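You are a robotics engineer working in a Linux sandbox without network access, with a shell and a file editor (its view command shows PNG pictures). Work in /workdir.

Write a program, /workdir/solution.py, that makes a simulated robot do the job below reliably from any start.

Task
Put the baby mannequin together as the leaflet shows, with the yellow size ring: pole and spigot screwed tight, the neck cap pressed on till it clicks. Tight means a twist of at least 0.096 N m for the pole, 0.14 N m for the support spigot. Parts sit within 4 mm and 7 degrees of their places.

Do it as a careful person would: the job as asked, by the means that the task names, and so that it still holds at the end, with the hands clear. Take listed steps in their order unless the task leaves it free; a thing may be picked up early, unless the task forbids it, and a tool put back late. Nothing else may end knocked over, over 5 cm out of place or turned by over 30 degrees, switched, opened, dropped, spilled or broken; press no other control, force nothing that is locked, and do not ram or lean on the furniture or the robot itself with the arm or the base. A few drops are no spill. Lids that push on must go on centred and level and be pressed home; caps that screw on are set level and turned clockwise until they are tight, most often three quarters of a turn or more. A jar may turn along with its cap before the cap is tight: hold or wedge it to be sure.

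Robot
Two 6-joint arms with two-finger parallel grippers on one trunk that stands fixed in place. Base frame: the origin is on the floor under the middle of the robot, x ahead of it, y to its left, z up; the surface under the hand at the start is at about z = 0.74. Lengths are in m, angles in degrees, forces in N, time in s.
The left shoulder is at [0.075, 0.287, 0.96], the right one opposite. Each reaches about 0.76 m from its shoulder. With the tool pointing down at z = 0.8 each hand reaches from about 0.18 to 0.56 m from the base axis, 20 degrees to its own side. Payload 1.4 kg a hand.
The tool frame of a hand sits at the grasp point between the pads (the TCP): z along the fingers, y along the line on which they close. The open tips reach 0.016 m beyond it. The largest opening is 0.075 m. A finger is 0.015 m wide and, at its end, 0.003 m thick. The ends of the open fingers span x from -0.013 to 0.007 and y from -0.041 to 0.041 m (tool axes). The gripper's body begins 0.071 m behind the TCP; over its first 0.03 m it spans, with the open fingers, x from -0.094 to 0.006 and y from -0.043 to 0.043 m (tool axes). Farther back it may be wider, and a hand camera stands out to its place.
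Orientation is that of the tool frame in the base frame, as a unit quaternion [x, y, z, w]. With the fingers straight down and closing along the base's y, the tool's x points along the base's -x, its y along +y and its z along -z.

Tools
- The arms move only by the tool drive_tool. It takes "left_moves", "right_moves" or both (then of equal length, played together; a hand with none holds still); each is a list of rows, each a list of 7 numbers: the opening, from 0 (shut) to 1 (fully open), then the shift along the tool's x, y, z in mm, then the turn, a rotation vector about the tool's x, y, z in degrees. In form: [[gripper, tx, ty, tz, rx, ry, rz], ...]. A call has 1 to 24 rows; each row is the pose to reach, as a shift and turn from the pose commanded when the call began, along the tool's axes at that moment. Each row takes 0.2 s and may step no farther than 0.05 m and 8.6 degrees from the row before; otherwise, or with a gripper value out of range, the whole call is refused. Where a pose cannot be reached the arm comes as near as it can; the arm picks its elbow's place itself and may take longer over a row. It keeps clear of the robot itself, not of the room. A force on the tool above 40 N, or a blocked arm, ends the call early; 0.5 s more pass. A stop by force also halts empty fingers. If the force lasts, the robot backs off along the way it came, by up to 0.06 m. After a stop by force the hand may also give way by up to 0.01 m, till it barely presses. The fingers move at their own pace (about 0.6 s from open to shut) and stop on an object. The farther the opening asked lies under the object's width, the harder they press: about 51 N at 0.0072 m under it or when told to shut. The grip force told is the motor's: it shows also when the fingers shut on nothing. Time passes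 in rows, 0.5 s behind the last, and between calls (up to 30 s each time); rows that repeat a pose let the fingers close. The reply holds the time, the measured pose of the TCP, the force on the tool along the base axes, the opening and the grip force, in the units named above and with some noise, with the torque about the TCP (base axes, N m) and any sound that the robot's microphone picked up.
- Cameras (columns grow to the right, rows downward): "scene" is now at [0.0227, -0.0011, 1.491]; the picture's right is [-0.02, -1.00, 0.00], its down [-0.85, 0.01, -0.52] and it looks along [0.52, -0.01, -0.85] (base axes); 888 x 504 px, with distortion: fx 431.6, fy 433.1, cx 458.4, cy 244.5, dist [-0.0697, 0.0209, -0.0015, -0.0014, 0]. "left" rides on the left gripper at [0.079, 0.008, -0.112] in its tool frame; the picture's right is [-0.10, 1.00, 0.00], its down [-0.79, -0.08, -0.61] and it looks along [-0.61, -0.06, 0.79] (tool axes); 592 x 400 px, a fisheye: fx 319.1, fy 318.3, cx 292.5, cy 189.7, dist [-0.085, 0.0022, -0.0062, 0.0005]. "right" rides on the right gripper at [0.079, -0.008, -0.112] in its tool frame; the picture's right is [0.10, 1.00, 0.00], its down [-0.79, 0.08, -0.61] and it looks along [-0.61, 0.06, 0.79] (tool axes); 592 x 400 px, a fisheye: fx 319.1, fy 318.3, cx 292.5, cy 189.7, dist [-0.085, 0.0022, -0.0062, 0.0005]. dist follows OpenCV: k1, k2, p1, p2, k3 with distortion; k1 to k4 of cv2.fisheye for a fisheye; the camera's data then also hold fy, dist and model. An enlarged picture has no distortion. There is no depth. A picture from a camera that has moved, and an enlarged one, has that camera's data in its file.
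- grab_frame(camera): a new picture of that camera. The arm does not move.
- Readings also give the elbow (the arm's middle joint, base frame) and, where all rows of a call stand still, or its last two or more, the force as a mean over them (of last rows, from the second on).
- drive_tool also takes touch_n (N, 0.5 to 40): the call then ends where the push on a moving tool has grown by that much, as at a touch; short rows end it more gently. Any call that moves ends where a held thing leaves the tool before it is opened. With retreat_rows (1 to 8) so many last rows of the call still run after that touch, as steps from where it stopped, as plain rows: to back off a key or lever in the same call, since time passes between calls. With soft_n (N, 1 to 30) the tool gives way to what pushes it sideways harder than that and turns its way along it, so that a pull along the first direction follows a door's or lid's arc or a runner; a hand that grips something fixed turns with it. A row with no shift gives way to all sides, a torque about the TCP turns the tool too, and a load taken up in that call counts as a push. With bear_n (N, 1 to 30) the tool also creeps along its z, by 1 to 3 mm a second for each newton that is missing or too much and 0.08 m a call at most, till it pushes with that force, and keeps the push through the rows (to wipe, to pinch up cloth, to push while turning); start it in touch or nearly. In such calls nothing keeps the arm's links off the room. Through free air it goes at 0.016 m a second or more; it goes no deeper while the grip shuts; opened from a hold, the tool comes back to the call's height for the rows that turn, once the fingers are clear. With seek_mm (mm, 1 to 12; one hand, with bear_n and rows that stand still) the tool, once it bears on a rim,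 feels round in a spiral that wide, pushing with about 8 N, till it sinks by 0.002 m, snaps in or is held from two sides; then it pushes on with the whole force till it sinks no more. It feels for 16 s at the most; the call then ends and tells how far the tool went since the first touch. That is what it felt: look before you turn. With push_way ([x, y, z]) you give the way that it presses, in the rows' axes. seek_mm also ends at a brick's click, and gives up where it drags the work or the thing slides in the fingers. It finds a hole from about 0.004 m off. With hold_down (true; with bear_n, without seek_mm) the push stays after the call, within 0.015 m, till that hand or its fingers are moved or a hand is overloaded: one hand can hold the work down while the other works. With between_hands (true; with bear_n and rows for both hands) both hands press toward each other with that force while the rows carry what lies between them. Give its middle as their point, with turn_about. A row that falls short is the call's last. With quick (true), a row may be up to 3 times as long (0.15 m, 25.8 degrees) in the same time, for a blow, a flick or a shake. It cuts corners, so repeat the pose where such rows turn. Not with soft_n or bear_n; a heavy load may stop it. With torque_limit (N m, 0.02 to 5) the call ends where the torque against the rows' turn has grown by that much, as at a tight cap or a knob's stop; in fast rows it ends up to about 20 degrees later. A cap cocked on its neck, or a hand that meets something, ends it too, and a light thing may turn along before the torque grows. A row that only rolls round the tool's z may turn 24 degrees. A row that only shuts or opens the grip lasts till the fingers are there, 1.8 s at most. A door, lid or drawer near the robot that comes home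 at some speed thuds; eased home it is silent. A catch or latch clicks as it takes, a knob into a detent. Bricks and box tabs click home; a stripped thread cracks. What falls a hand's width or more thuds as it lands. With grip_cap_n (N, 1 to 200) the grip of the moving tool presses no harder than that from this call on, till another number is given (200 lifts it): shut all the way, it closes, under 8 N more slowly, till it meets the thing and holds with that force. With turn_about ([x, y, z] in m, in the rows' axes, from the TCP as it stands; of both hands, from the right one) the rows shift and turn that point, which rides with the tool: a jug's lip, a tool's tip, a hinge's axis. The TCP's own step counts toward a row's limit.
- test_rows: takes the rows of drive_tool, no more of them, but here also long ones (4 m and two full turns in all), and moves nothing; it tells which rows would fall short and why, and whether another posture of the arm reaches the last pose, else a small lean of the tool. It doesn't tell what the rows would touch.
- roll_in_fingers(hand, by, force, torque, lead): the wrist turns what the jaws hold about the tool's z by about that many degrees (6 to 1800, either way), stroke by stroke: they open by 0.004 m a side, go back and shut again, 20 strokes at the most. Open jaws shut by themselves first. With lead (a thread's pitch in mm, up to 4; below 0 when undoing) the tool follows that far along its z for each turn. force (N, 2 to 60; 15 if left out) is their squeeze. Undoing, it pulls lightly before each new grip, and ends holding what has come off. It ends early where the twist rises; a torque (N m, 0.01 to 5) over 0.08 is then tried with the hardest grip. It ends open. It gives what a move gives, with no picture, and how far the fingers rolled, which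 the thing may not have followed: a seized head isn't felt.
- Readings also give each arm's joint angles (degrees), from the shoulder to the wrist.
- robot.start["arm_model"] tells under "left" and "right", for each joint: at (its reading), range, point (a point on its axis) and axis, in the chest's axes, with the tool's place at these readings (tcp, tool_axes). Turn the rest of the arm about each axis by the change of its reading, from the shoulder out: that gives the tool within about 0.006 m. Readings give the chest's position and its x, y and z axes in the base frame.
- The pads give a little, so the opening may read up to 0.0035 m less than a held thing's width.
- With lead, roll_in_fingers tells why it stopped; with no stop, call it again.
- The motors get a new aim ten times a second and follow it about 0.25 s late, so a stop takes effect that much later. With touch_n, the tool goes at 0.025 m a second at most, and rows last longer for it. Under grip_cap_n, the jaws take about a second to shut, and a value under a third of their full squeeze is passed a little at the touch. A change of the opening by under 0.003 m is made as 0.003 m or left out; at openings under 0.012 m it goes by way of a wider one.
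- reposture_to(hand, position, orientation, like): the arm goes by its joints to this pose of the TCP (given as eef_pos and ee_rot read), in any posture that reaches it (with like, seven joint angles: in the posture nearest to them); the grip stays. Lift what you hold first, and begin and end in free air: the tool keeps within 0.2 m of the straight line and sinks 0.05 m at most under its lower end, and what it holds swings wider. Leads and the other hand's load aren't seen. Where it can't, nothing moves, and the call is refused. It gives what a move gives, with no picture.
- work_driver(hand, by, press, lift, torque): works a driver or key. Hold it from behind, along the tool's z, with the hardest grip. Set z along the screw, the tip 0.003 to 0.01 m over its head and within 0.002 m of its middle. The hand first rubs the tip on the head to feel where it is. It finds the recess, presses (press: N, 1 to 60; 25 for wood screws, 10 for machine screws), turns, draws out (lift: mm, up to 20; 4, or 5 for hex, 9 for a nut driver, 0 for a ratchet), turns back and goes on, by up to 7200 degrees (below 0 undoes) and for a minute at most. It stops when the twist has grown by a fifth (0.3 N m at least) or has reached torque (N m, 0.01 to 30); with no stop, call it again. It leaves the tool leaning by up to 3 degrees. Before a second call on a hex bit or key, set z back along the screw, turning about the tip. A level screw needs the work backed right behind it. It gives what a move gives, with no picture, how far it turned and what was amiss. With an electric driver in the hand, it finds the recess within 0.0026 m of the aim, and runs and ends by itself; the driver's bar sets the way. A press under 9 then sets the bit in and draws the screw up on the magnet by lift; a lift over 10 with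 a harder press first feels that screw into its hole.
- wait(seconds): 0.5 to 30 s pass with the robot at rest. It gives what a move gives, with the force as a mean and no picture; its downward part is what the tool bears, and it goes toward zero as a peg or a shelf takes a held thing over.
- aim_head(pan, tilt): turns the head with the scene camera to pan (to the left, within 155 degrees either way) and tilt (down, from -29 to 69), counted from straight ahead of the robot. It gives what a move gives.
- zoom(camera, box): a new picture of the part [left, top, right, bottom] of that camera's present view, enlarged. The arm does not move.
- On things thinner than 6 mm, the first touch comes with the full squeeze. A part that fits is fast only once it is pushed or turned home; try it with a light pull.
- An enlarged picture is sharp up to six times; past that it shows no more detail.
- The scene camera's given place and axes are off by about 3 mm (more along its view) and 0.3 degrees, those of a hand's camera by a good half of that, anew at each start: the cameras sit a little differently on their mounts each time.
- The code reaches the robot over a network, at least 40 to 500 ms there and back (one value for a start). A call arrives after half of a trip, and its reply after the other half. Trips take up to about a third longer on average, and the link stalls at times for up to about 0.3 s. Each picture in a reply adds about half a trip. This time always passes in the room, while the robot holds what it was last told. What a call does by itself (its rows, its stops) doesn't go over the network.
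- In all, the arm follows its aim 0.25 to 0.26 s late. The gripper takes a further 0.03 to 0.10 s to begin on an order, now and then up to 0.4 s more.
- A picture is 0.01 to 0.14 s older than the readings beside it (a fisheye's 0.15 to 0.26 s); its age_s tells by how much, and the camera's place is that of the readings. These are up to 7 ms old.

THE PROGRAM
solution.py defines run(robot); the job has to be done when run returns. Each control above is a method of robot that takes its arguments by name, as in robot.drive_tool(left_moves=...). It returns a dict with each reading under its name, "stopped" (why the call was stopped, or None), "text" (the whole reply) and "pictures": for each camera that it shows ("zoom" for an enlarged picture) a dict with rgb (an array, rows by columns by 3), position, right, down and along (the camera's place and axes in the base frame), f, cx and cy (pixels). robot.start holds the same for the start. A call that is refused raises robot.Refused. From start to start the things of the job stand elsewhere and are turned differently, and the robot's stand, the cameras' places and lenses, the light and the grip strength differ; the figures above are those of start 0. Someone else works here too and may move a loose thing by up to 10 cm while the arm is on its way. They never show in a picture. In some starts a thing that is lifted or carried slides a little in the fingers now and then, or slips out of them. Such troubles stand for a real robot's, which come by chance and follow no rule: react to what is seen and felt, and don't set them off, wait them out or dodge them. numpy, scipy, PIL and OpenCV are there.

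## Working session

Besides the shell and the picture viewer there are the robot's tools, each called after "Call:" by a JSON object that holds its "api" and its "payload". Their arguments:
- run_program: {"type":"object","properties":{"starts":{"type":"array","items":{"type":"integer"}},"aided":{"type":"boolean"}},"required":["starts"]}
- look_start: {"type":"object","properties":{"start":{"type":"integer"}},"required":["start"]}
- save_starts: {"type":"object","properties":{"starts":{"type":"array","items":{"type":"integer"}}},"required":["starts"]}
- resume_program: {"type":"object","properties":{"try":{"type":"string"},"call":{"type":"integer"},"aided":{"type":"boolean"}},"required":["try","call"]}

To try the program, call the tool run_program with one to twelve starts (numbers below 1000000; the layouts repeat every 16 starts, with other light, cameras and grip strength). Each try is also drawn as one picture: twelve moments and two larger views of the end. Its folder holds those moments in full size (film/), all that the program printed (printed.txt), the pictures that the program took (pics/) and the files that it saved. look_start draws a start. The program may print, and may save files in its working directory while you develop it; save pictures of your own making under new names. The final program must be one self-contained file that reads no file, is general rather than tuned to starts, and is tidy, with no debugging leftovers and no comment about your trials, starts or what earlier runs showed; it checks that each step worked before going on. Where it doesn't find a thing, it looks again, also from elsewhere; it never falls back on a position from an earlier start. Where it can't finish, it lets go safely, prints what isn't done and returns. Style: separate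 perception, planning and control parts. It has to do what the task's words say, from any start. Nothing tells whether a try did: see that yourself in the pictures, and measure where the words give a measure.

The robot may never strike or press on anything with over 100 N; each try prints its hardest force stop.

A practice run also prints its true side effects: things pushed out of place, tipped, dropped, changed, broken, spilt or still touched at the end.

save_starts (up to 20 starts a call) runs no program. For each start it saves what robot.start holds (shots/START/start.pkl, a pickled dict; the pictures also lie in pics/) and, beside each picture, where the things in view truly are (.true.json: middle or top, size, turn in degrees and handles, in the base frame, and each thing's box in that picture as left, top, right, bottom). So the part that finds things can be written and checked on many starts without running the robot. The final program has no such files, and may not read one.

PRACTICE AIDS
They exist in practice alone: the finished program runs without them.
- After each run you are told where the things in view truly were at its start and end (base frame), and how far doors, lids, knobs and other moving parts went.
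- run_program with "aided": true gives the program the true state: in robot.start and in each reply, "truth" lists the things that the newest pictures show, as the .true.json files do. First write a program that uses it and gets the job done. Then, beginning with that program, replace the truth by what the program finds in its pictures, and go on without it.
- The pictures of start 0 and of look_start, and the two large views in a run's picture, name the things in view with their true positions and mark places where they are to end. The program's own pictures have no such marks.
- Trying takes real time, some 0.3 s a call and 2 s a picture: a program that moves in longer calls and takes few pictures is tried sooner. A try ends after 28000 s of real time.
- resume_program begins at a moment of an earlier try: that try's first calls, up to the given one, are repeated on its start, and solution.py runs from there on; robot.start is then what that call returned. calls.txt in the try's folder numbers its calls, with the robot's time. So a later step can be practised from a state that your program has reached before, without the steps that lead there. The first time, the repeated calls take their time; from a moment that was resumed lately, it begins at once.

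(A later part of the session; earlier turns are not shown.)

```bash
cd /workdir && cat src/47_cell.py src/50_room.py
```

```text
# ======================================================================================
# Perception: keeping track of the hands and the things
# ======================================================================================

class Sighting:
    """A fit of some things, what is joined to them, and hands to some views. Only adopting it changes them."""

    def __init__(self, cell, views, sought, hands, reach, doubt=0, in_hand=1.5 * MM):
        self.hands, self.loose = hands, [b for b in cell.things if any(b in cell.family(body) for body in sought)]
        marks = [b for b in cell.marks() if hands and b not in self.loose]
        self.priors = [hand.prior() for hand in hands]
        self.priors += [Prior(body, body.spread + doubt ** 2 * body.slack()) for body in self.loose]
        self.fit = Fit(views, self.loose + marks, self.priors, cell.things, reach, in_hand=in_hand)
        self.credits = {body: self.fit.credit(body) for body in [*sought, *[None] * bool(hands)]}
        self.denied = any(credit < (0.32 if body and cell.holder_of(body) else 0.4)
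                          for body, credit in self.credits.items())
        report(cell, views, sought, hands, self, doubt)
        self.poses = [prior.frame.T for prior in self.priors]
        for prior in self.priors:
            prior.frame.T = prior.T

    def versus(self, other):
        """This sighting, unless the other is clearly better."""
        return other if sum(other.credits.values()) > sum(self.credits.values()) + 0.05 else self

    def adopt(self, anyhow=False):
        """Moves the things to where the fit has them, unless the views deny that they are there."""
        if self.denied and not anyhow:
            return False
        for prior, T in zip(self.priors, self.poses):
            prior.frame.T = T
        for hand, prior in zip(self.hands, self.priors):
            hand.learn(prior, self.fit.spread_of(hand.tool))
        for body in self.loose:
            body.surface()
            body.spread = self.fit.spread_of(body) + body.slack() / 36
        return True


class Cell:
    """The robot, its cameras, and what is known about the things before it."""

    WORKPLACE = np.array(list(itertools.product((0.24, 0.85), (-0.58, 0.7), (TABLE_Z, 0.88))))
    LARGE = ("hip", "waist", "chest", "foot", "holder", "board")
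    SMALL = ("arm", "arm", "neck", "cap", "yellow", "blue", "cover", "spigot", "pole")

    def __init__(self, robot):
        self.robot = robot
        self.hands = [Hand(name, robot.start) for name in HANDS]
        self.things = []
        self.head = self.table = None
        self.clicks = 0
        self.lenses = {name: View(picture) for name, picture in robot.start["pictures"].items()}

    def call(self, control, **arguments):
        try:
            reply = getattr(self.robot, control)(**arguments)
        except self.robot.Refused as refusal:
            raise Trouble(f"{control} was refused: {refusal}") from refusal
        for hand in self.hands:
            hand.read(reply)
        self.clicks += "click" in reply["text"] or "snap" in reply["text"]
        return reply

    def named(self, name):
        return [body for body in self.things if body.name == name]

    def mounted(self, name):
        return [body for body in self.named(name) if body.chain()[-1] in self.named("foot")]

    def family(self, body):
        return [b for b in self.things if b.chain()[-1] is body.chain()[-1]]

    def missing(self):
        return list((Counter(self.LARGE + self.SMALL) - Counter(b.name for b in self.things)).elements())

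    def forget(self, body):
        self.things = [b for b in self.things if b is not body]
        for hand in self.hands:
            hand.load = None if hand.load is body else hand.load

    def other(self, hand):
        return self.hands[1 - self.hands.index(hand)]

    def holder_of(self, body):
        return next((hand for hand in self.hands if hand.tool in body.chain()), None)

    def marks(self):
        """The things that stand firm at well-known places."""
        return [b for b in self.things if b.name not in LYING + ("leaflet",) and not self.holder_of(b)]

    def view(self, hand=None, point=None, span=None):
        """A picture by a hand's camera or the head's; enlarged if a point and its span are given."""
        camera = hand.name if hand else "scene"
        lens = self.lenses[camera]
        lens.T, lens.parent = (hand.mount, hand.tool) if hand else (np.eye(4), self.head)
        if point is None:
            picture = self.robot.grab_frame(camera=camera)["pictures"][camera]
        else:
            half = np.clip(span / 2 * lens.f[0] / norm(point - lens.eye()), 42, 150)
            half = half * (np.ones(2) if hand else lens.size / lens.size[1])
            middle = np.clip(lens.project(point), half, lens.size - half)
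            frame = np.r_[middle - half, middle + half].astype(int).tolist()
            picture = self.robot.zoom(camera=camera, box=frame)["pictures"]["zoom"]
        view = View(picture, lens.T, lens.parent)
        view.screens = [body for h in self.hands for body in h.bodies()
                        if not (h is hand and (body is h.camera or body.name == "link"))]
        return view

    def views_of(self, body, hand):
        views = [self.view(hand), self.view(None, body.middle(), 2.5 * body.shape.radius + 0.05)]
        if hand.load is body and body.shape.radius < 0.05:
            views.append(self.view(hand, body.middle(), 0.08))
        return views

    def overview(self, f=1400.0):
        """A sharp view of the whole workplace by the head's camera."""
        view = self.view()
        pixels = view.project(self.WORKPLACE)
        size = (0.93 * view.size * view.f[0] / f).astype(int)
        low, high = np.maximum(pixels.min(0), 0), np.minimum(pixels.max(0), view.size) - size
        corners = [np.linspace(a, b, int((b - a) / (0.85 * n)) + 2).astype(int) for a, b, n in zip(low, high, size)]
        boxes = [np.r_[corner, corner + size].tolist() for corner in itertools.product(*corners)]
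        view.sharpen(self.WORKPLACE, [self.robot.zoom(camera="scene", box=b)["pictures"]["zoom"] for b in boxes], f)
        return view

    def survey(self):
        """Maps the table, finds the things on it, and from their sizes how the head's camera sits."""
        self.head = Frame(View.told(self.robot.grab_frame(camera="scene")["pictures"]["scene"]))
        plain, view = self.view(), self.overview()
        self.table = Table(plain)
        search = Search([plain], self.table, [])
        search.gather(["leaflet"], 0.3)
        search = Search([view], self.table, search.known)
        search.gather(self.LARGE, 0.35)
        self.things = search.known
        marks = self.marks()
        for body in marks:
            body.loosen((10, 10, 0.05), (0.02, 0.02, 3))
        priors = [Prior(self.head, np.r_[4 * MM, 4 * MM, 8 * MM, np.full(3, 0.35 * DEG)])]
        Fit([view], marks, priors + [Prior(b, b.spread) for b in marks], self.things, 4 * MM)
        for body in marks:
            body.spread = body.slack() / 16
        self.table.mark_clutter(Evidence(view, self.table, self.things))
        self.seek([view])
        return view.freeze()

    def seek(self, views):
        """Finds those of the missing things that the views show; gives the spots where the rest may lie."""
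        search = Search(views, self.table, self.things)
        search.gather(self.missing())
        note("  seek", len(views), [truth(self, b) for b in search.known[len(self.things):]])
        self.things = search.known
        return self.table.hideouts(search)

    def sight(self, views, sought, hands, reach):
        """Fits the things near their places, and where that is not convincing, farther off too."""
        best, far = Sighting(self, views, sought, hands, reach), reach + 9 * MM
        for body in [hand.load for hand in self.hands if hand.load in sought]:
            if best.credits[body] < 0.7:
                best = best.versus(Sighting(self, views, sought, hands, reach, 1, in_hand=reach))
            if best.credits[body] < 0.6:
                best = best.versus(self.slid(views, body, sought, hands, reach))
            if best.credits[body] < 0.45:
                best = best.versus(Sighting(self, views, sought, hands, far, 3, in_hand=far))
        if min(best.credits.values()) < 0.45:
            best = best.versus(Sighting(self, views, sought, hands, far, 3))
        return best

    def slid(self, views, body, sought, hands, reach):
        """The sighting of a part that has slid down in the fingers or swung in them."""
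        before, offers, tool = body.T, [], body.chain()[-1]
        down, own = unit(-tool.T[2, :3] * (1, 0, 1)), [view for view in views if view.parent is tool]
        for length, swung in itertools.product(np.arange(0, 21, 4) * MM, np.array([0, -11, 11]) * DEG):
            body.T = shift(down * length) @ turn(EY * swung) @ before
            fit = Fit(own, [body], [Prior(body, body.leeway(2, 4))], self.things, 3 * MM, 90)
            share, amount = fit.support()
            offers.append((share * min(amount / 20, 1) - length, body.T))
        body.T = max(offers, key=lambda offer: offer[0])[1]
        sighting = Sighting(self, views, sought, hands, reach, 1)
        body.T = before
        return sighting

    def observe(self, views, sought, hands=(), reach=5 * MM):
        """Takes in what the views show of some things and hands; changes nothing if the things are not there."""
        return self.sight(views, sought, hands, reach).adopt()

    def confirm(self, views, sought, hands=(), reach=5 * MM):
        if not self.observe(views, sought, hands, reach):
            raise Trouble(f"the {' or the '.join(body.name for body in sought)} is not where it was")

    def align(self, views, body, host, places, hand):
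        """Tells whether the views show a part in one of these poses on a host, or just above or below it."""
        root, before = host.chain()[-1], (body.parent, body.T, body.spread)
        free, bound = self.sight(views, [body, root], [hand], 5 * MM), []
        for T in places:
            body.parent, body.T = host, T
            body.spread = 2 * body.slack() + body.leeway((0, 0, 3), (0, 0, 1))
            bound.append(Sighting(self, views, [body, root], [hand], 4 * MM))
        best = max(bound, key=lambda sighting: sighting.fit.credit(body))
        note("  align", free.fit.credit(body), [sighting.fit.credit(body) for sighting in bound])
        if best.fit.credit(body) > max(0.8 * free.fit.credit(body), 0.27):
            return best.adopt(True)
        body.parent, body.T, body.spread = before
        free.adopt()
        return False

    def strays(self, view):
        """The things on the table that a view does not show at their places."""
        return [body for body in self.things if body.parent is None and body.name != "leaflet"
                and not self.observe([view], [body], reach=4 * MM)]

    def fallen(self, view):
        """Takes off the mannequin each part that a view shows on the table instead of on it."""
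        for body in [b for b in self.things if isinstance(b.parent, Body)]:
            if body in self.things and Sighting(self, [view], [body], (), 4 * MM).denied:
                others = [b for b in self.things if body not in b.chain()]
                if not Search([view], self.table, self.things).gather([body.name], 0.6):
                    self.things = others

    def trace(self, root, views):
        """Follows a thing that carries others to where it has been shoved."""
        family, before = self.family(root), root.T
        search = Search(views, self.table, [b for b in self.things if b not in family])
        moves = poses(np.eye(3), np.mgrid[-0.14:0.14:0.007, -0.14:0.14:0.007, 0:1].reshape(3, -1).T)
        worth = sum(search.weigh(b.shape, moves @ b.world())[0] * b.shape.areas.sum() for b in family)
        root.T = moves[worth.argmax()] @ before
        root.unsettle(3)
        if not self.observe(views, [root], reach=10 * MM):
            root.T = before

    def reconsider(self, body, views):
        """Searches anew for a thing whose outline misleads; tells whether it lies much otherwise than thought."""
        search, T = Search(views, self.table, [b for b in self.things if b is not body]), body.world()
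        guesses = [T, T @ turn(EX * np.pi, body.shape.centre)] + search.guesses(body.name, True)
        offers = [search.judge(body.name, guess, True) for guess in guesses]
        worth, sure, _, best = max(offers, key=lambda offer: offer[0])
        axes = (0, 2) if body.name in SYMMETRY else (2,)
        same = [offer[0] for offer in offers if norm(offer[3].middle() - body.middle()) < 4 * MM
                and all(angle(offer[3].T[:3, k], T[:3, k]) < 12 * DEG for k in axes)]
        note("  reconsider", [round(o[0], 2) for o in offers], sure, same, truth(self, body), truth(self, best))
        if sure > 0.5 and worth > 1.12 * max(same, default=0):
            body.T, body.spread = best.T, best.spread
            return True
        return False

    def locate(self, hand):
        """Finds where a hand truly is from its camera's view of the things, and gives that view."""
        view, marks, prior = self.view(hand), self.marks(), hand.prior()
        Fit([view], marks, [prior], self.things, float(np.clip(2.5 * hand.doubt(), 4 * MM, 40 * MM)), 60)
        fit = Fit([view], marks, [prior], self.things, 3 * MM, 100)
        share, amount = fit.support()
        note("  locate", hand.name, share, amount, prior.miss() * 1e3)
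        if share < 0.55 or amount < 60:
            hand.tool.T = prior.T
        else:
            hand.learn(prior, fit.spread_of(hand.tool))
        return view.freeze()

    def find_mount(self, hand):
        """Finds how the camera sits on the hand from its view of the fingers."""
        view = self.view(hand)
        view.screens = [hand.palm]
        fit = Fit([view], hand.fingers, [Prior(view, np.repeat([1.7 * MM, 0.17 * DEG], 3))], (), 6 * MM, 200)
        if fit.support()[0] > 0.55:
            hand.mount = view.T
        return fit.support()[0] > 0.55

# ======================================================================================
# Planning: clearance and paths
# ======================================================================================

AROUND = unit([way for way in itertools.product((-1, 0, 1), repeat=3) if any(way)])


class Room:
    """What one arm has to keep clear of: the table, the things, the other arm and the stand."""
    FAR = 0.04
    STAND = np.array([0.16, 0.92])

    def __init__(self, hand, table, bodies, other=None):
        self.hand, self.table, self.other = hand, table, other
        self.heights = table.unknown_heights()
        points = [apply(b.world(), cloud(b.shape)) for b in bodies] + [np.zeros((1, 3))]
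        self.tree = cKDTree(np.concatenate(points), balanced_tree=False)

    def gaps(self, actual, on_tool):
        """For each posture, the least gap to the table, and that to anything else."""
        centres, radii = self.hand.balls(actual, on_tool)
        x, y, z = np.moveaxis(centres, -1, 0)
        gaps = np.full(x.shape, self.FAR)
        for chosen in (radii < 0.015, radii >= 0.015):
            reach = self.FAR + radii[chosen].max()
            gaps[..., chosen] = self.tree.query(centres[..., chosen, :], distance_upper_bound=reach)[0]
        gaps = np.minimum(gaps, z - self.heights[self.table.index(centres)])
        stand = np.minimum(np.maximum(x - self.STAND[0], z - self.STAND[1]), np.hypot(x, y) - 0.12)
        stand[..., :len(LINK_BALLS[1])] = np.inf
        gaps = np.minimum(gaps, stand)
        if self.other is not None:
            near = (np.abs(centres - self.other[:, :3].mean(0)) < np.ptp(self.other[:, :3], axis=0) + 0.1).all(-1)
            gaps[near] = np.minimum(gaps[near], (cdist(centres[near], self.other[:, :3]) - self.other[:, 3]).min(1))
        return (z - radii).min(-1) - TABLE_Z, np.minimum((gaps - radii).min(-1), self.FAR)

    def gap(self, actual, on_tool):
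        return np.minimum(*self.gaps(actual, on_tool))

    def way_out(self, move, opening):
        """The straight move, as like this one as may be, on which the tool keeps clear of things."""
        hand = self.hand
        ways = unit(np.concatenate([[unit(move)]] + [unit(move) + share * AROUND for share in (0.35, 0.9, 2.5)]))
        moves = np.concatenate([ways * norm(move) * share for share in (1, 0.5)])
        actual = hand.rough(poses(np.eye(3), moves[:, None] * np.linspace(0, 1, 8)[1:, None]) @ hand.tool.T)
        usable = hand.margin(actual).min(1) > min(hand.margin(hand.actual()) - 0.5 * DEG, 0)
        if not usable.any():
            return np.zeros(3)
        moves, gaps = moves[usable], self.gap(actual[usable], hand.cargo(opening)) / MM
        worth = gaps.min(1).clip(None, 2) + gaps.clip(None, 8).mean(1) / 3 + 5 * moves @ move / (move @ move)
        return moves[worth.argmax()]


class Route:
    """Finds an arm's way to a true posture, by two trees that grow toward each other.

    The gap to be kept narrows toward both ends. A load stays over the table, a bulky one upright.
    """
    LEVERS = np.array([0.5, 0.5, 0.45, 0.25, 0.2, 0.15])
    STRIDE = 0.1

    def __init__(self, room, goal, opening):
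        self.room, self.hand, self.random = room, room.hand, np.random.default_rng(0)
        self.ends, self.on_tool = np.array([self.hand.actual(), goal]), self.hand.cargo(opening)
        self.end_gaps = room.gap(self.ends, self.on_tool) - 1.5 * MM
        self.bulky = self.hand.load is not None and self.hand.load.shape.radius > 0.085
        self.wanted = self.steepness = None

    def find(self):
        """True postures along the way, the closer together the nearer they are to things."""
        for self.wanted, self.steepness, effort in ((0.02, 0.3, 400), (0.012, 0.25, 700), (0.006, 0.15, 1500),
                                                    (0.004, 0.03, 1500)):
            path = self.ends if self.passable(*self.ends) else self.search(effort)
            if path is not None:
                return np.concatenate([self.paced(a, b) for a, b in itertools.pairwise(self.shorten(path))])
        raise Trouble("found no free way for the arm")

    def length(self, a, b):
        return norm((a - b) * self.LEVERS)

    def between(self, a, b):
        return np.linspace(a, b, int(self.length(a, b) / (0.4 * self.wanted + 0.004)) + 2)

    def tools(self, actual):
        return self.hand.base() @ self.hand.linkage.forward(actual)

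    def free(self, way):
        travel, load = self.length(way[:, None], self.ends), self.hand.load
        need = np.maximum(self.end_gaps + 7 * self.wanted * travel,
                          np.minimum(self.end_gaps + self.steepness * travel, 2 * MM))
        free = self.room.gap(way, self.on_tool) >= np.minimum(need.min(1), self.wanted)
        if load is not None:
            T, table = self.tools(np.r_[way, self.ends]) @ load.T, self.room.table
            inside, rise = table.inside[table.index(T[:, :3, 3])], T[:, 2, 2]
            free &= inside[:-2] > min(*inside[-2:], 0.05) - 0.01
            free &= (rise[:-2] > min(*rise[-2:], np.cos(12 * DEG)) - 0.01) | (not self.bulky)
        return free

    def passable(self, a, b):
        way = self.between(a, b)[:0:-1]
        return all(self.free(way[k::4]).all() for k in range(min(4, len(way))))

    def exits(self, end):
        """Postures straight up from an end, or back along its tool, or both; one list for each way."""
        T = self.tools(end)
        ways = unit([UP, -T[:3, 2], UP - T[:3, 2], UP - T[:3, 2] * (2, 2, 0)])
        return self.hand.rough(poses(np.eye(3), ways[:, None] * np.array([0.02, 0.04, 0.08, 0.14])[:, None]) @ T)

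    def stations(self, count):
        """Postures scattered about the way, near its ends, and anywhere before the robot."""
        random, (A, B), size = self.random, self.tools(self.ends), 12 * count
        t = random.uniform(-0.3, 1.3, size).clip(0, 1)[:, None]
        near = random.choice([0.25, 0.6, 1.0, 1.5], size)[:, None]
        R = A[:3, :3] @ Rotation.from_rotvec(t * rotvec(A[:3, :3].T @ B[:3, :3])).as_matrix()
        turns = random.normal(0, 0.45, (size, 3)) * near * (not self.bulky, not self.bulky, 1)
        p = A[:3, 3] + t * (B - A)[:3, 3] + near * random.uniform((-0.2, -0.15, -0.08), (0.1, 0.15, 0.3), (size, 3))
        actual = self.hand.rough(poses(Rotation.from_rotvec(turns).as_matrix() @ R, p))
        if not self.bulky:
            actual[::8] = random.uniform((-70, -40, 30, -80, 20, -110), (90, 70, 150, 85, 160, 110),
                                         actual[::8].shape) * DEG
        return actual[self.hand.margin(actual) > 3 * DEG][:count]

    def grow(self, tree, target):
        """Adds to a tree one stride toward the target, if there is room for it."""
        nodes, parents = tree
        lengths = self.length(np.array(nodes), target)
        i = lengths.argmin()
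        way = self.between(nodes[i], nodes[i] + (target - nodes[i]) * min(self.STRIDE / (lengths[i] + 1e-9), 1))[1:]
        count = np.r_[self.free(way), False].argmin()
        if count >= min(len(way), 2):
            nodes.append(way[count - 1])
            parents.append(i)
        return count == len(way)

    def search(self, effort):
        trees = [([end], [0]) for end in self.ends]
        for (nodes, parents), end in zip(trees, self.ends):
            for line in self.exits(end):
                last = 0
                for q in itertools.takewhile(lambda q: self.hand.margin(q) > 2 * DEG, line):
                    if not self.passable(nodes[last], q):
                        break
                    nodes.append(q)
                    parents.append(last)
                    last = len(nodes) - 1
        for k, station in enumerate(self.stations(effort)):
            one, other = trees[k % 2], trees[1 - k % 2]
            size = len(one[0])
            self.grow(one, station)
            while len(one[0]) > size and self.grow(other, one[0][-1]):
                if self.length(other[0][-1], one[0][-1]) < 1e-6:
                    return self.branch(*trees[0])[::-1] + self.branch(*trees[1])[1:]
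        return None

    @staticmethod
    def branch(nodes, parents):
        path = [len(nodes) - 1]
        while path[-1]:
            path.append(parents[path[-1]])
        return [nodes[i] for i in path]

    def shorten(self, path):
        for _ in range(2 if len(path) > 2 else 0):
            marks = [path[0]] + [q for a, b in itertools.pairwise(path) for q in np.linspace(a, b, 4)[1:]]
            path, i = [marks[0]], 0
            while i < len(marks) - 1:
                i = next((k for k in range(len(marks) - 1, i + 1, -1) if self.passable(marks[i], marks[k])), i + 1)
                path.append(marks[i])
            path = path[::-1]
        return path

    def paced(self, a, b):
        way = self.between(a, b)
        gaps = minimum_filter1d(self.room.gap(way, self.on_tool), 5)
        rows = np.cumsum(self.length(way[1], way[0]) / (gaps.clip(2 * MM) + 8 * MM))
        shares = np.interp(np.linspace(rows[0], rows[-1], int(rows[-1] - rows[0]) + 2), rows, np.linspace(0, 1, len(way)))
        return a + shares[1:, None] * (b - a)
```

```bash
cd /workdir && cat src/52_grasps.py src/53_joints.py
```

```text
# ======================================================================================
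# Planning: how the parts can lie and be held
# ======================================================================================

def spins(count):
    return poses(rotations(UP, np.arange(count) * 2 * np.pi / count), np.zeros(3))


CORNER = np.array([FINGER[-1, 2], 0, FINGER[-1, 0]]) * MM


class Grasps:
    """Tool poses in a part's frame, each with its width and cost, and the part's symmetry."""
    SPARE = 10 * MM
    BACKS = np.array([0, 0.015, 0.045])

    def __init__(self, name, symmetry, rows):
        tree = cKDTree(cloud(SHAPES[name]))

        def fits(T, width, _):
            tool = tool_balls(width + self.SPARE)
            centres = apply(T, tool[:, :3] - self.BACKS[:, None, None] * UP)
            return (tree.query(centres, distance_upper_bound=0.04)[0] - tool[:, 3]).min() > MM

        self.T, self.width, self.cost = (np.array(column) for column in zip(*[r for r in rows if fits(*r)]))
        self.opening = np.minimum(self.width + self.SPARE, OPEN)
        self.spins = spins(symmetry)

    def including(self, T, width):
        """The same with one more grasp at the end."""
        more = copy.copy(self)
        more.T, more.width, more.cost = np.r_[self.T, [T]], np.r_[self.width, width], np.r_[self.cost, 0]
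        more.opening = np.minimum(more.width + self.SPARE, OPEN)
        return more


def grasp(azimuth, tilt, point, beyond, width, cost, sideways=False, at=np.eye(4)):
    """The fingers lean so about a point of the part, and end so far below it or beside it (mm)."""
    R = leaning(azimuth * DEG, tilt * DEG)
    way = (np.sign(tilt) * heading(azimuth * DEG) if sideways else -UP) @ R
    depth = ((FINGER[-3:, 1:3] * way[0] + FINGER[-3:, :1] * way[2]).max() + way[0] - beyond) / way[2]
    T = at @ pose(R, np.array(point) * MM) @ shift((MM, 0, -np.clip(depth, 3, 14) * MM))
    return T, width * MM, cost


def round_grasps(width, height, beyond, tilts, azimuths=(0,)):
    return [grasp(azimuth, tilt, (0, 0, height), beyond, width, (tilt / 60) ** 2)
            for azimuth in azimuths for tilt in tilts]


def far_grasps(width, height, shorts, tilts=(41, 44, 47, 50, 53)):
    """For a part at arm's length: the fingers' lower corners at this height, and so far short of its middle."""
    return [(pose(leaning(0, tilt * DEG), np.array([-short, 0, height]) * MM) @ shift(-CORNER), width * MM,
             (tilt / 60) ** 2 + 1 + max(short + 2, 0) / 4) for tilt in tilts for short in shorts]


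def side_grasps(width, height, sizes, cost=0.0):
    return [grasp(0, tilt, (0, 0, height), beyond, width, ((size - 45) / 60) ** 2 + cost + shallow, True)
            for size in sizes for tilt in (size, -size) for beyond, shallow in ((width / 2 - 2, 0), (4, 1))]


def rod_grasps(width, length, butt):
    """From the top or the side near the top end; else by the butt, or between the two ends."""
    across = [pose(rot(EX * way * np.pi / 2), UP * length / 2 * MM) for way in (1, -1)]
    return (round_grasps(width, 38, 12, (0, 15, 30))
            + side_grasps(width, 36, (45, 52, 60, 70, 80, 90, 100, 110, 120, 135))
            + side_grasps(butt, 12, (45, 60, 90, 120, 135), 1.0)
            + [(T @ shift((MM, 0, -depth * MM)), length * MM, 2.0 + depth / 20) for T in across for depth in (10, 12.5)])


def tenon_grasps(z):
    return [grasp(azimuth, tilt, (0, 0, z + 13), 9.5, width, (tilt / 70) ** 2)
            for azimuth, width in ((0, 28), (90, 50)) for tilt in range(-60, 61, 5)]


def limb_grasps():
    rows = []
    for z, cost in ((10, 1), (-10, 0), (-40, 0), (-70, 0), (-92, 1)):
        x, a, b = (np.interp(z, LIMB[:, 3], column) for column in LIMB[:, :3].T)
        at = pose(rot(EY * -15 * DEG), (x * MM, 0, z * MM))
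        rows += [grasp(roll, tilt, (0, 0, 0), beyond, 2 * np.hypot(a * np.sin(roll * DEG), b * np.cos(roll * DEG)),
                       ((size - 90) / 70) ** 2 + cost + shallow, True, at)
                 for roll in range(0, 360, 15) for size in range(36, 145, 18) for tilt in (size, -size)
                 for beyond, shallow in ((9, 0), (4, 1.5))]
    return rows


GRASPS = {name: Grasps(name, symmetry, rows) for name, symmetry, rows in (
    ("foot", 24, round_grasps(23.6, 19, 7, range(-30, 46, 15))),
    ("cover", 24, round_grasps(54, 7, 5.5, (-45, -30, -15, 0, 15, 30, 38)) + far_grasps(54, 2, (-2, 4, 9))),
    ("yellow", 24, round_grasps(34, 11, 7.5, (-45, -30, -15, 0, 15, 30, 38, 45)) + far_grasps(34, 6, (-2, 3, 7))),
    ("pole", 24, rod_grasps(18, 66, 18)),
    ("spigot", 24, rod_grasps(20, 54, 26.8)),
    ("hip", 2, tenon_grasps(110.3)),
    ("waist", 2, tenon_grasps(70.3)),
    ("chest", 2, round_grasps(29.8, 127, 9, range(-60, 66, 5), range(0, 180, 15))),
    ("arm", 1, limb_grasps()),
    ("neck", 24, round_grasps(54, 22, 11, range(-60, 66, 5)) + far_grasps(54, 22, (-2, 4, 9), range(44, 60, 3))),
    ("cap", 24, round_grasps(22.5, 21.5, 8.5, range(-60, 66, 5)) + far_grasps(22.5, 16, (0, 4), range(44, 60, 3))))}

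# ======================================================================================
# Planning: how the parts go together
# ======================================================================================

class Joint:
    """A part goes straight down onto its host: heights in mm, in the host's frame.

    mouth is where the two first meet, lip the height of that spot on the part, seat the height
    of the part's origin when it is home, and bite how deep it must be to count as entered.
    """

    def __init__(self, host, mouth, seat, bite, within, lip=0.0, ways=0, force=4.0, aside=0.0, hook=(0, 0)):
        self.host, self.ways, self.force = host, ways, force
        self.tilt, self.offset = hook[0] * DEG, hook[1] * MM
        self.bite, self.within = bite * MM, within * MM
        self.lip = np.array([0, 0, lip]) * MM
        self.seat = shift(np.array([aside, 0, seat]) * MM)
        self.travel = (mouth - seat - lip) * MM
        self.rise = self.travel + (lip + 20) * MM


JOINTS = {
    "cover": Joint("foot", 22, 10, 4, 0.5, hook=(9, 1.8)),
    "pole": Joint("foot", 33, 27, 3, 0.4, force=2.5),
    "yellow": Joint("pole", 55, 0, 4, 0.5, force=2.5, hook=(10, 1.8)),
    "spigot": Joint("pole", 66, 60, 3, 0.4, force=2.5),
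    "hip": Joint("spigot", 54, -20, 7, 0.8, lip=40),
    "waist": Joint("hip", 134.3, 110.3, 7, 0.8, ways=2),
    "chest": Joint("waist", 94.3, 70.3, 7, 0.8, ways=2),
    "arm": Joint("chest", 85, 54, 7, 0.3, ways=2, aside=76.3, force=6, hook=(-7, 2.0)),
    "neck": Joint("chest", 137, 115.3, 6.5, 0.7),
    "cap": Joint("neck", 43, 34, 2.5, 0.4),
}
ORDER = tuple(JOINTS)
# For the screwed parts: the twist that counts as tight (N m), and the height at which they are turned.
THREADS = {"pole": (0.096, 42 * MM), "spigot": (0.14, 13 * MM)}
PITCH, TURNS = 1.25 * MM, 4


def seats(name, host):
    """The poses in which a part is home on its host; the hip is to face the robot."""
    T = host.world() @ (spins(2) if name == "arm" else spins(1)) @ JOINTS[name].seat
    return poses(rot(UP * np.pi / 2), T[:, :3, 3]) if name == "hip" else T
```

```bash
cd /workdir && cat src/55_plans.py
```

```text
# ======================================================================================
# Planning: which hand takes a part, how, and by which stops and hand-overs
# ======================================================================================

class Site:
    """A place of a part, and what it costs each hand to hold the part there by each grasp."""

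    def __init__(self, rooms, grasps, T, rise=0.04, extra=0.0):
        self.rooms, self.grasps, self.T, self.rise = rooms, grasps, T, rise
        lies = len(grasps.spins) > 2 and abs(T[2, 2]) < 0.9
        self.spins = turn(UP * np.arctan2(T[2, 1], T[2, 0]) * lies) @ grasps.spins
        self.tools = T @ self.spins @ grasps.T[:, None]
        self.costs = np.full((2, *self.tools.shape[:2]), np.inf)
        self.checked = np.zeros(self.costs.shape[:2], bool)
        up = self.tools[..., 2, :]
        fingers = up[..., :3] @ FINGER_BALLS[:, :3].T - FINGER_BALLS[:, 3] - up[..., 1:2] * FINGER_BALLS[:, 1]
        fingers -= np.abs(up[..., 1:2]) * (grasps.opening[:, None, None] / 2 + FINGER_BALLS[:, 1])
        palm = (up[..., :3] @ PALM_BALLS[:, :3].T - PALM_BALLS[:, 3]).min(-1) + up[..., 3] - TABLE_Z
        clear = (fingers.min(-1) + up[..., 3] > TABLE_Z + 0.5 * MM) & (palm > 3 * MM)
        for costs, room in zip(self.costs, rooms):
            actual = room.hand.rough(self.stations(self.tools[clear]))
            margin = room.hand.margin(actual).min(-1)
            strain = 4 * np.exp(-margin / (6 * DEG)) + 6 * np.exp(-margin / (1.5 * DEG))
            strain += 4 * np.exp(-palm[clear] / (6 * MM)) + 0.1 * actual[:, 0, 5] ** 2
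            costs[clear] = np.where(margin > 2 * DEG, strain, np.inf)
        self.costs += (grasps.cost / 2 + extra)[:, None]

    def stations(self, tools):
        """The poses that a hand passes here: at the grasp, backed off, and raised."""
        backed = [tools @ shift(UP * -back) for back in Grasps.BACKS]
        return np.stack(backed + [shift(UP * self.rise) @ tools], -3)

    def check(self, h, g):
        """Adds the cost of coming near other things."""
        usable, room = np.isfinite(self.costs[h, g]), self.rooms[h]
        actual = room.hand.rough(self.stations(self.tools[g, usable]))
        gaps = room.gaps(actual, tool_balls(self.grasps.opening[g]))[1].min(-1)
        self.costs[h, g, usable] += np.where(gaps > 1.5 * MM, 4 * np.exp(-gaps.clip(0) / (4 * MM)), np.inf)
        self.checked[h, g] = True

    def least(self):
        """The cost of the best way to hold the part here."""
        while True:
            h, g, _ = np.unravel_index(self.costs.argmin(), self.costs.shape)
            if self.checked[h, g] or np.isinf(self.costs.min()):
                return self.costs.min()
            self.check(h, g)

    def shun(self, h, T, cost):
        """Makes the tool poses near this one dearer."""
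        near = norm(self.tools[..., :3, 3] - T[:3, 3]) < 0.02
        self.costs[h] += np.where(near & ((self.tools[..., :3, :3] * T[:3, :3]).sum((-1, -2)) > 2.9), cost, 0)

    def only(self, h):
        """The part is in this hand already, by the last of the grasps."""
        self.costs[:], self.checked[:] = np.inf, True
        self.costs[h, -1, 0], self.spins = 0, [np.eye(4)]

    def spin(self, h, g):
        return self.spins[self.costs[h, g].argmin()]


class Hold:
    """A hand and its grasp: the tool's pose in the part's frame."""

    def __init__(self, hand, T, width):
        self.hand, self.T, self.width = hand, T, width


class Plan:
    """The holds by which a part gets to the goal: one of the poses asked for, or else a stop on the table."""

    def __init__(self, cost=np.inf, holds=(), goal=None, final=False):
        self.cost, self.holds, self.goal, self.final = cost, holds, goal, final


class Nudge:
    """The best pose from which shut fingers, their tips at a given point, shove a part by so much."""
    WAY = np.linspace(0, 1, 6)
    ANGLES = np.mgrid[-60:61:15, 10:71:7.5, -110:111:22].reshape(3, -1) * DEG
    TIP = UP * 0.015

    def __init__(self, room, body, move, tip):
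        self.hand, self.worth = hand, _ = room.hand, -np.inf
        self.on_top = norm((tip - body.middle())[:2]) < MM
        self.move = move + unit(move) * 6 * MM
        tools = poses(leaning(*self.ANGLES[:2]) @ rotations(UP, self.ANGLES[2]), tip) @ shift(-self.TIP)
        stations = [tools @ shift(UP * -Grasps.BACKS[-1])] + [shift(self.move * t) @ tools for t in self.WAY]
        actual = hand.rough(np.stack(stations, 1))
        margin = hand.margin(actual).min(1)
        usable = np.flatnonzero(margin > 2 * DEG)
        if not self.on_top:
            own = Room(hand, room.table, [body]).gaps(actual[usable, :2], tool_balls(0))[1]
            usable = usable[(own.min(1) > 3 * MM) & (own[:, 1] < 9 * MM)]
        low, gaps = (a.min(1) for a in room.gaps(actual[usable], tool_balls(0)))
        worth = np.minimum(gaps / (6 * MM), margin[usable] / (5 * DEG)).clip(0, 3) - 2 * self.ANGLES[1, usable]
        worth[np.minimum(gaps, low + MM) < 3 * MM] = -np.inf
        if len(usable):
            self.worth, self.tool = worth.max() + self.on_top, tools[usable[worth.argmax()]]

    @staticmethod
    def tips(body, move):
        """Where the tips may begin: in a ring's hole, or behind the part."""
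        points, way, middle = apply(body.world(), cloud(body.shape)), unit(move), body.middle()
        if body.name in RINGS:
            return [np.r_[middle[:2], points[:, 2].max() - 2 * MM]]
        behind = ((middle - points) @ way)[np.abs((points - middle) @ np.cross(UP, way)) < 8 * MM].max()
        return [middle - way * (behind + more * MM) - UP * 3 * MM for more in (9, 16, 26)]


def tools_gap(A, B, opening):
    """The gap between two tools at these poses, the second also on its way there."""
    tool = tool_balls(opening)
    first, second = apply(A, tool[:, :3]), apply(B, tool[:, :3] - Grasps.BACKS[:, None, None] * UP)
    return (norm(first[:, None, None] - second) - tool[:, 3, None, None] - tool[:, 3]).min()


class Planner:
    STOP_COST, HARD = 3.5, 5.0

    def __init__(self, cell):
        self.cell = cell
        self.tried = []
        random = np.random.default_rng(0)
        self.in_air = poses(Rotation.random(12000, random).as_matrix(),
                            random.uniform((0.33, -0.4, 0.86), (0.55, 0.4, 1.15), (12000, 3)))

    def room(self, hand, without=(), extra=(), alone=False):
        """The obstacles for a hand; alone leaves out the other arm."""
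        other = self.cell.other(hand)
        bodies = [b for b in self.cell.things if hand.tool not in b.chain() and b not in without] + list(extra)
        centres, radii = other.balls(other.actual(), tool_balls(other.width))
        return Room(hand, self.cell.table, bodies, None if alone else np.c_[centres, radii])

    def rooms(self, without=(), extra=()):
        return [self.room(hand, without, extra, True) for hand in self.cell.hands]

    def site(self, rooms, grasps, T, *more):
        site = Site(rooms, grasps, T, *more)
        for hand, tool in self.tried:
            site.shun(self.cell.hands.index(hand), tool, 1.5)
        return site

    def free_places(self, body, count=6, away=None):
        """Poses in which a part can rest on the table, near both hands and with room round it."""
        table, foot = self.cell.table, self.cell.named("foot")[0]
        spare = table.spare([b for b in self.cell.things if b is not body and not self.cell.holder_of(b)])
        spots = np.mgrid[0.34:0.64:0.01, -0.5:0.5:0.01, 0:1].reshape(3, -1).T
        plain = body.name not in LYING + tuple(SYMMETRY)
        rests = (spins(1 if plain else 12)[:, None] @ np.array(RESTS[body.name][::2])).reshape(-1, 4, 4)
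        rims = [apply(T, cloud(body.shape, body.shape.radius / 3)) for T in rests]
        room = np.array([spare[table.index(spots[:, None] + rim)].min(1) for rim in rims])
        worth = room.max(0).clip(0, 0.06) + room.mean(0).clip(0, 0.06) - 0.25 * norm(spots - (0.43, 0, 0))
        worth[(room.max(0) < 0.012) | (table.inside[table.index(spots)] < 0.05)] = -np.inf
        worth -= 0.03 * (norm((spots - foot.middle())[:, :2]) < 0.13 + body.shape.radius)
        if away is not None:
            worth[norm((spots - away)[:, :2]) < 0.12 + body.shape.radius] = -np.inf
        places = []
        for _ in range(count):
            i = worth.argmax()
            if np.isfinite(worth[i]):
                places += list(shift(spots[i] + MM * UP) @ rests[room[:, i] > max(0.01, 0.5 * room[:, i].max())])
                worth[norm(spots - spots[i]) < 0.09] = -np.inf
        return places

    def landing_place(self, hand):
        """A pose on the table where a hand can leave its load: at rest, or else as it hangs."""
        body, table, room = hand.load, self.cell.table, self.room(hand)
        plan = self.plan(body, self.free_places(body), stops=False)
        if len(plan.holds) == 1:
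            return plan.goal
        spots = np.mgrid[0.33:0.64:0.01, -0.55:0.55:0.01, 0:1].reshape(3, -1).T
        spare = table.spare([b for b in self.cell.things if b is not body])[table.index(spots)]
        lowest = min(body.lowest(), (apply(hand.tool.T, tool_balls(OPEN)[:, :3])[:, 2] - tool_balls(OPEN)[:, 3]).min())
        moves = poses(np.eye(3), spots - body.middle() * (1, 1, 0) + UP * (TABLE_Z - lowest))
        actual = hand.rough(moves @ hand.tool.T)
        usable = np.flatnonzero(hand.margin(actual) > 3 * DEG)
        if not len(usable):
            raise Trouble(f"found no place for the {body.name}")
        worth = np.minimum(spare[usable] - body.shape.radius, room.gaps(actual[usable], tool_balls(OPEN))[1])
        return moves[usable[worth.argmax()]] @ body.world()

    def foot_place(self, foot):
        """A pose of the foot where the hands can work much better on it than now, if there is one."""
        table, here = self.cell.table, foot.world()[:3, 3]
        spots = here + np.mgrid[-0.2:0.1:0.005, -0.2:0.2:0.005, 0:1].reshape(3, -1).T
        spare = table.spare([b for b in self.cell.things if b is not foot])[table.index(spots)] - foot.shape.radius
        near, far = np.sort([norm((spots - hand.base()[:3, 3])[:, :2]) for hand in self.cell.hands], 0)
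        worth = spare.clip(0, 0.03) - 2 * (near - 0.43).clip(0) - 0.4 * (far - 0.45).clip(0) - 0.04 * norm(spots - here)
        best = np.where(spare > 0.007, worth, -np.inf).argmax()
        if spare[best] > 0.007 and worth[best] > worth[norm(spots - here).argmin()] + 0.02:
            return shift(spots[best] - here + MM * UP) @ foot.world()
        return None

    def plan(self, body, goals, rise=0.04, stops=True):
        """The cheapest way to bring a part to one of the goal poses, as far as its first stop."""
        rooms, grasps, hand = self.rooms([body]), GRASPS[body.name], self.cell.holder_of(body)
        if hand:
            grasps = grasps.including(inv(body.T), hand.width + 2 * MM)
        source = self.site(rooms, grasps, body.world())
        if hand:
            source.only(self.cell.hands.index(hand))
        if np.isinf(source.least()) or not len(goals):
            return Plan()
        limb = body.name == "arm"
        unsteady = grasps.cost / 2 + (grasps.cost / 2) ** 3 + np.abs(grasps.T[:, 2, 3] + 0.01) / 0.025 * limb
        ends = [self.site(rooms, grasps, T, rise, unsteady * stops) for T in goals]
        plan = self.chain(source, [], ends, limb and stops)
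        if stops and plan.cost > self.STOP_COST + (7 if limb else 1.5):
            places = self.free_places(body, 2 if limb else 6)
            plan = self.chain(source, [self.site(rooms, grasps, T) for T in places], ends, limb)
        return plan

    def chain(self, source, stops, ends, may_pass):
        """Searches a graph of sites and holds; clearance is checked only where the best chain passes."""
        sites, grasps, hands = [source, *stops, *ends], source.grasps, self.cell.hands
        reached = np.array([np.isfinite(site.costs).any(-1) for site in sites])
        h, g = np.nonzero(reached[0] | reached[-len(ends):].any(0))
        n, held = len(sites), grasps.T[g]
        graph = np.full((n + len(g), n + len(g)), np.inf)
        if may_pass:
            facing = held[:, :3, 2] @ held[:, :3, 2].T
            fit = (cdist(held[:, :3, 3], held[:, :3, 3]) > 0.045) & (facing < 0.1) & (h[:, None] != h)
            graph[n:, n:] = np.where(fit, self.STOP_COST + facing + grasps.cost[g, None] + grasps.cost[g], np.inf)

        def enter(s):
            costs = sites[s].costs[h, g].min(-1) + 1e-3
            graph[n:, s] = costs + self.STOP_COST * (s <= len(stops))
            graph[s, n:] = costs if s <= len(stops) else np.inf

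        def sound(s, node):
            way = h[node - n], g[node - n]
            if sites[s].checked[way]:
                return True
            sites[s].check(*way)
            enter(s)
            return False

        def passable(a, b):
            first, second = (Hold(hands[h[k - n]], held[k - n], 0) for k in (a, b))
            if tools_gap(first.T, second.T, OPEN) > 0.012 and self.meeting(first, second, source.rooms) is not None:
                return True
            alike = [(np.abs(held - hold.T).max((1, 2)) < 0.05) & (h == h[k - n]) for hold, k in ((first, a), (second, b))]
            graph[n:, n:][np.ix_(*alike)] += 0.5
            graph[a, b] = np.inf
            return False

        for s in range(n):
            enter(s)
        for _ in range(1500):
            totals, before = dijkstra(graph, indices=0, return_predecessors=True)
            path = [n - len(ends) + totals[n - len(ends):n].argmin()]
            if not np.isfinite(totals[path[0]]):
                break
            while path[0]:
                path.insert(0, before[path[0]])
            steps = list(zip(path, path[1:]))
            if (all([sound(*sorted(step)) for step in steps if min(step) < n])
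                    and all(passable(*step) for step in steps if min(step) >= n)):
                ways = [(h[k - n], g[k - n]) for k in itertools.takewhile(lambda k: k >= n, path[1:])]
                site, spin = sites[path[len(ways) + 1]], source.spin(*ways[0])
                holds = [Hold(hands[i], spin @ grasps.T[k], grasps.width[k]) for i, k in ways]
                return Plan(totals[path[-1]], holds, site.T @ site.spin(*ways[-1]) @ inv(spin), site in ends)
        return Plan()

    def meeting(self, first, second, rooms):
        """A pose of a part in free air where it can pass from one hold to the other, if there is one."""
        tools = [(hold.hand, hold.T @ shift(UP * -back)) for back in (0, 0.06) for hold in (first, second)]
        places, margins = self.in_air, np.full(len(self.in_air), np.inf)
        for hand, T in tools:
            margins = np.minimum(margins, hand.margin(hand.rough(places @ T)))
            places, margins = places[margins > 5 * DEG], margins[margins > 5 * DEG]
        if not len(places):
            return None
        postures = [(hand, hand.rough(places @ T)) for hand, T in tools]
        gaps = np.min([rooms[self.cell.hands.index(hand)].gap(q, PALM_BALLS) for hand, q in postures], 0)
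        (a, r), (b, s) = (hand.balls(q, PALM_BALLS) for hand, q in postures[:2])
        gaps = np.minimum(gaps, (norm(a[:, :, None] - b[:, None]) - r[:, None] - s).min((1, 2)))
        body = np.min([room.tree.query(places[:, :3, 3])[0] for room in rooms], 0) - 0.11
        worth = np.min([gaps / 0.04, body / 0.02, margins / (20 * DEG)], 0)
        best = (worth - (places[:, 2, 3] - TABLE_Z)).argmax()
        return places[best] if worth[best] > 0.35 else None

    def effort(self, body, rooms, T=None):
        """What it costs to take a part where it lies, or in another pose."""
        return self.site(rooms, GRASPS[body.name], body.world() if T is None else T).least()

    def later_rooms(self, body):
        """The obstacles as they will be when it is this part's turn."""
        ghosts, hosts = [], {b.name: b for b in self.cell.things if b.parent or b.name == "foot"}
        earlier = [name for name in ORDER[:ORDER.index(body.name)] if name not in hosts and name != "arm"]
        for name in earlier:
            hosts[name] = Body(name, SHAPES[name], seats(name, hosts[JOINTS[name].host])[0])
            ghosts.append(hosts[name])
        return self.rooms([body] + [b for b in self.cell.things if b.name in earlier], ghosts)

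    def hindrance(self, body):
        """A loose part that has to be moved before this one can be taken, if there is one."""
        near = [b for b in self.cell.things if b.name in JOINTS and b.parent is None and b is not body
                and norm(b.middle() - body.middle()) < 0.2 + b.shape.radius]
        near.sort(key=lambda b: norm(b.middle() - body.middle()))
        eye = body.middle() + 3 * UP
        owners = first_hit(eye, unit(apply(body.world(), sample_of(body.shape)[0]) - eye), [body] + near)[2]
        covered = np.bincount(owners[owners > 0] - 1, minlength=len(near)) / len(owners)
        if covered.max(initial=0) > 0.12:
            return near[covered.argmax()]
        now = self.effort(body, self.rooms([body]))
        tests = [lambda group: self.effort(body, self.rooms([body, *group])) < now - 2] * bool(now > self.HARD)
        if np.isinf(now) and not (tests[0](near) or self.nudge(body)):
            tests.append(lambda group: self.nudge(body, group))
        for helps in tests:
            if near and helps(near):
                groups = [[b] for b in near] + list(itertools.combinations(near, 2)) + [near]
                return next(group[0] for group in groups if helps(group))
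        return None

    def nudge(self, body, without=()):
        """For a part that no hand can take: how shut fingers can shove it to where one can."""
        table, rooms, T = self.cell.table, self.rooms([body, *without]), body.world()
        spare = table.spare([b for b in self.cell.things if b not in (body, *without)])
        points = apply(T, sample_of(body.shape)[0])
        points = points[spare[table.index(points)] > 6 * MM]
        moves = [heading(a * DEG) * length for a in range(60, 301, 15) for length in (0.04, 0.07, 0.1)]
        moves = [m for m in moves if spare[table.index(points + m * Nudge.WAY[:, None, None])].min(initial=1) > 0]
        costs = np.array([self.effort(body, rooms, shift(m) @ T) + 15 * norm(m) for m in moves])
        for i in np.argsort(costs)[:np.isfinite(costs).sum()]:
            best = max((Nudge(room, body, moves[i], tip) for room in rooms for tip in Nudge.tips(body, moves[i])),
                       key=lambda nudge: nudge.worth)
            if np.isfinite(best.worth):
                return best
        return None

    def lift(self, body):
        """How far a part has to go straight up if it is on its host; else nothing."""
        joint = JOINTS.get(body.name)
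        hosts = self.cell.mounted(joint.host) if joint else []
        gaps = [(body.world() - T)[:3, 3] for host in hosts for T in seats(body.name, host)]
        return max([joint.rise - gap[2] for gap in gaps if norm(gap[:2]) < 0.012 and gap[2] > -0.015] + [0])

    def next_part(self, name):
        """The part of this name that goes on next, and the poses in which it is home."""
        cell, joint = self.cell, JOINTS[name]
        done = cell.mounted(name)
        bodies = [b for b in cell.named(name) if b not in done]
        goals = [T for T in seats(name, cell.mounted(joint.host)[0])
                 if all(norm((T - b.world())[:3, 3]) > 0.02 for b in done)]
        if not bodies:
            raise Trouble(f"the {name} is not to be seen")
        if len(goals) == 1 and len(bodies) == 1:
            return bodies[0], goals
        costs = np.array([[min(self.plan(b, [T], joint.rise).cost, 40) for T in goals] for b in bodies])
        others = costs[::-1, ::-1] if costs.shape == (2, 2) else 0
        note("  pairings", costs.tolist())
        i, k = np.unravel_index((1.1 * costs + others).argmin(), costs.shape)
        return bodies[i], [goals[k]]

    def vantage(self, spots, views):
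        """The hand and posture from which a hand's camera sees these spots best, and from a new side."""
        random, offers = np.random.default_rng(len(views)), []
        spots, eyes = random.permutation(spots)[:150], np.array([view.eye() for view in views])
        before = unit(spots[:, None] - eyes)
        shown = np.stack([view.shows(view.project(spots)) & self.in_sight(view.eye(), spots) for view in views], 1)
        for room in [self.room(hand) for hand in self.cell.hands]:
            azimuth, tilt, roll, *place = random.uniform((-1.5, -0.9, -2, 0.3, -0.7, 0.88),
                                                         (1.5, 0.9, 2, 0.75, 0.7, 1.15), (8000, 6)).T
            tools = poses(leaning(azimuth, tilt) @ rotations(UP, roll), np.transpose(place))
            tools = tools[room.hand.margin(room.hand.rough(tools)) > 6 * DEG]
            cameras, actual = tools @ room.hand.mount, room.hand.rough(tools)
            rays = spots - cameras[:, None, :3, 3]
            local = unit(rays) @ cameras[:, :3, :3]
            ahead = (local[..., 2] > 0.75) & (local[..., 1] > -0.45) & (local[..., 1] < 0.05)
            novelty = 1 - (np.einsum("csk,svk->csv", unit(rays), before) * shown).max(-1).clip(0.8, 1)
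            worth = ahead * (novelty + 0.01) / np.maximum(norm(rays), 0.25) ** 2
            best = np.argsort(-worth.sum(1))[:150]
            for i in best[room.gap(actual[best], tool_balls(OPEN)) > 0.035][:60:2]:
                offers.append((worth[i] @ self.in_sight(cameras[i, :3, 3], spots), room.hand, actual[i]))
        if not offers:
            raise Trouble("found no place to look from")
        return max(offers, key=lambda offer: offer[0])[1:]

    def in_sight(self, eye, spots):
        return first_hit(eye, unit(spots - eye), self.cell.things)[0] > norm(spots - eye)

    def opening(self, hold, body):
        """The opening that leaves the fingers the most room on both of their sides."""
        room, tool = self.room(hold.hand, [body], alone=True), body.world() @ hold.T
        actual = hold.hand.rough(np.array([tool @ shift(UP * -back) for back in Grasps.BACKS]))
        actual = np.where(np.isfinite(actual), actual, hold.hand.actual())

        def worth(opening):
            table, things = room.gaps(actual, tool_balls(opening))
            return min(table.min() + 5 * MM, things.min(), (opening - hold.width) / 2) + opening / 100

        return max(np.minimum(hold.width + np.array([10, 14, 18, 24]) * MM, OPEN), key=worth)

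    def strokes(self, body, point):
        """The hand and the first and last azimuth of the widest turn about an upright axis."""
        best = (0, None, 0, 0)
        for room in self.rooms(body.chain()):
            hand, radial = room.hand, point - room.hand.base()[:3, 3]
            azimuths = np.arctan2(radial[1], radial[0]) + np.arange(-120, 121, 5) * DEG
            actual = hand.rough(poses(leaning(azimuths, 0 * azimuths), point + UP * [[[0]], [[0.025]]]))
            margin = hand.margin(actual).min(0)
            usable = margin > 4 * DEG
            usable[usable] = room.gaps(actual[0, usable], tool_balls(0.042))[1] > 8 * MM
            for a, b in np.flatnonzero(np.diff(np.r_[0, usable, 0])).reshape(-1, 2):
                worth = (b - a) + np.median(margin[a:b]) / DEG / 4
                best = max(best, (worth, hand, azimuths[b - 1], azimuths[a]), key=lambda offer: offer[0])
        if best[2] - best[3] < 40 * DEG:
            raise Trouble(f"no hand can turn the {body.name}")
        return best[1:]
```

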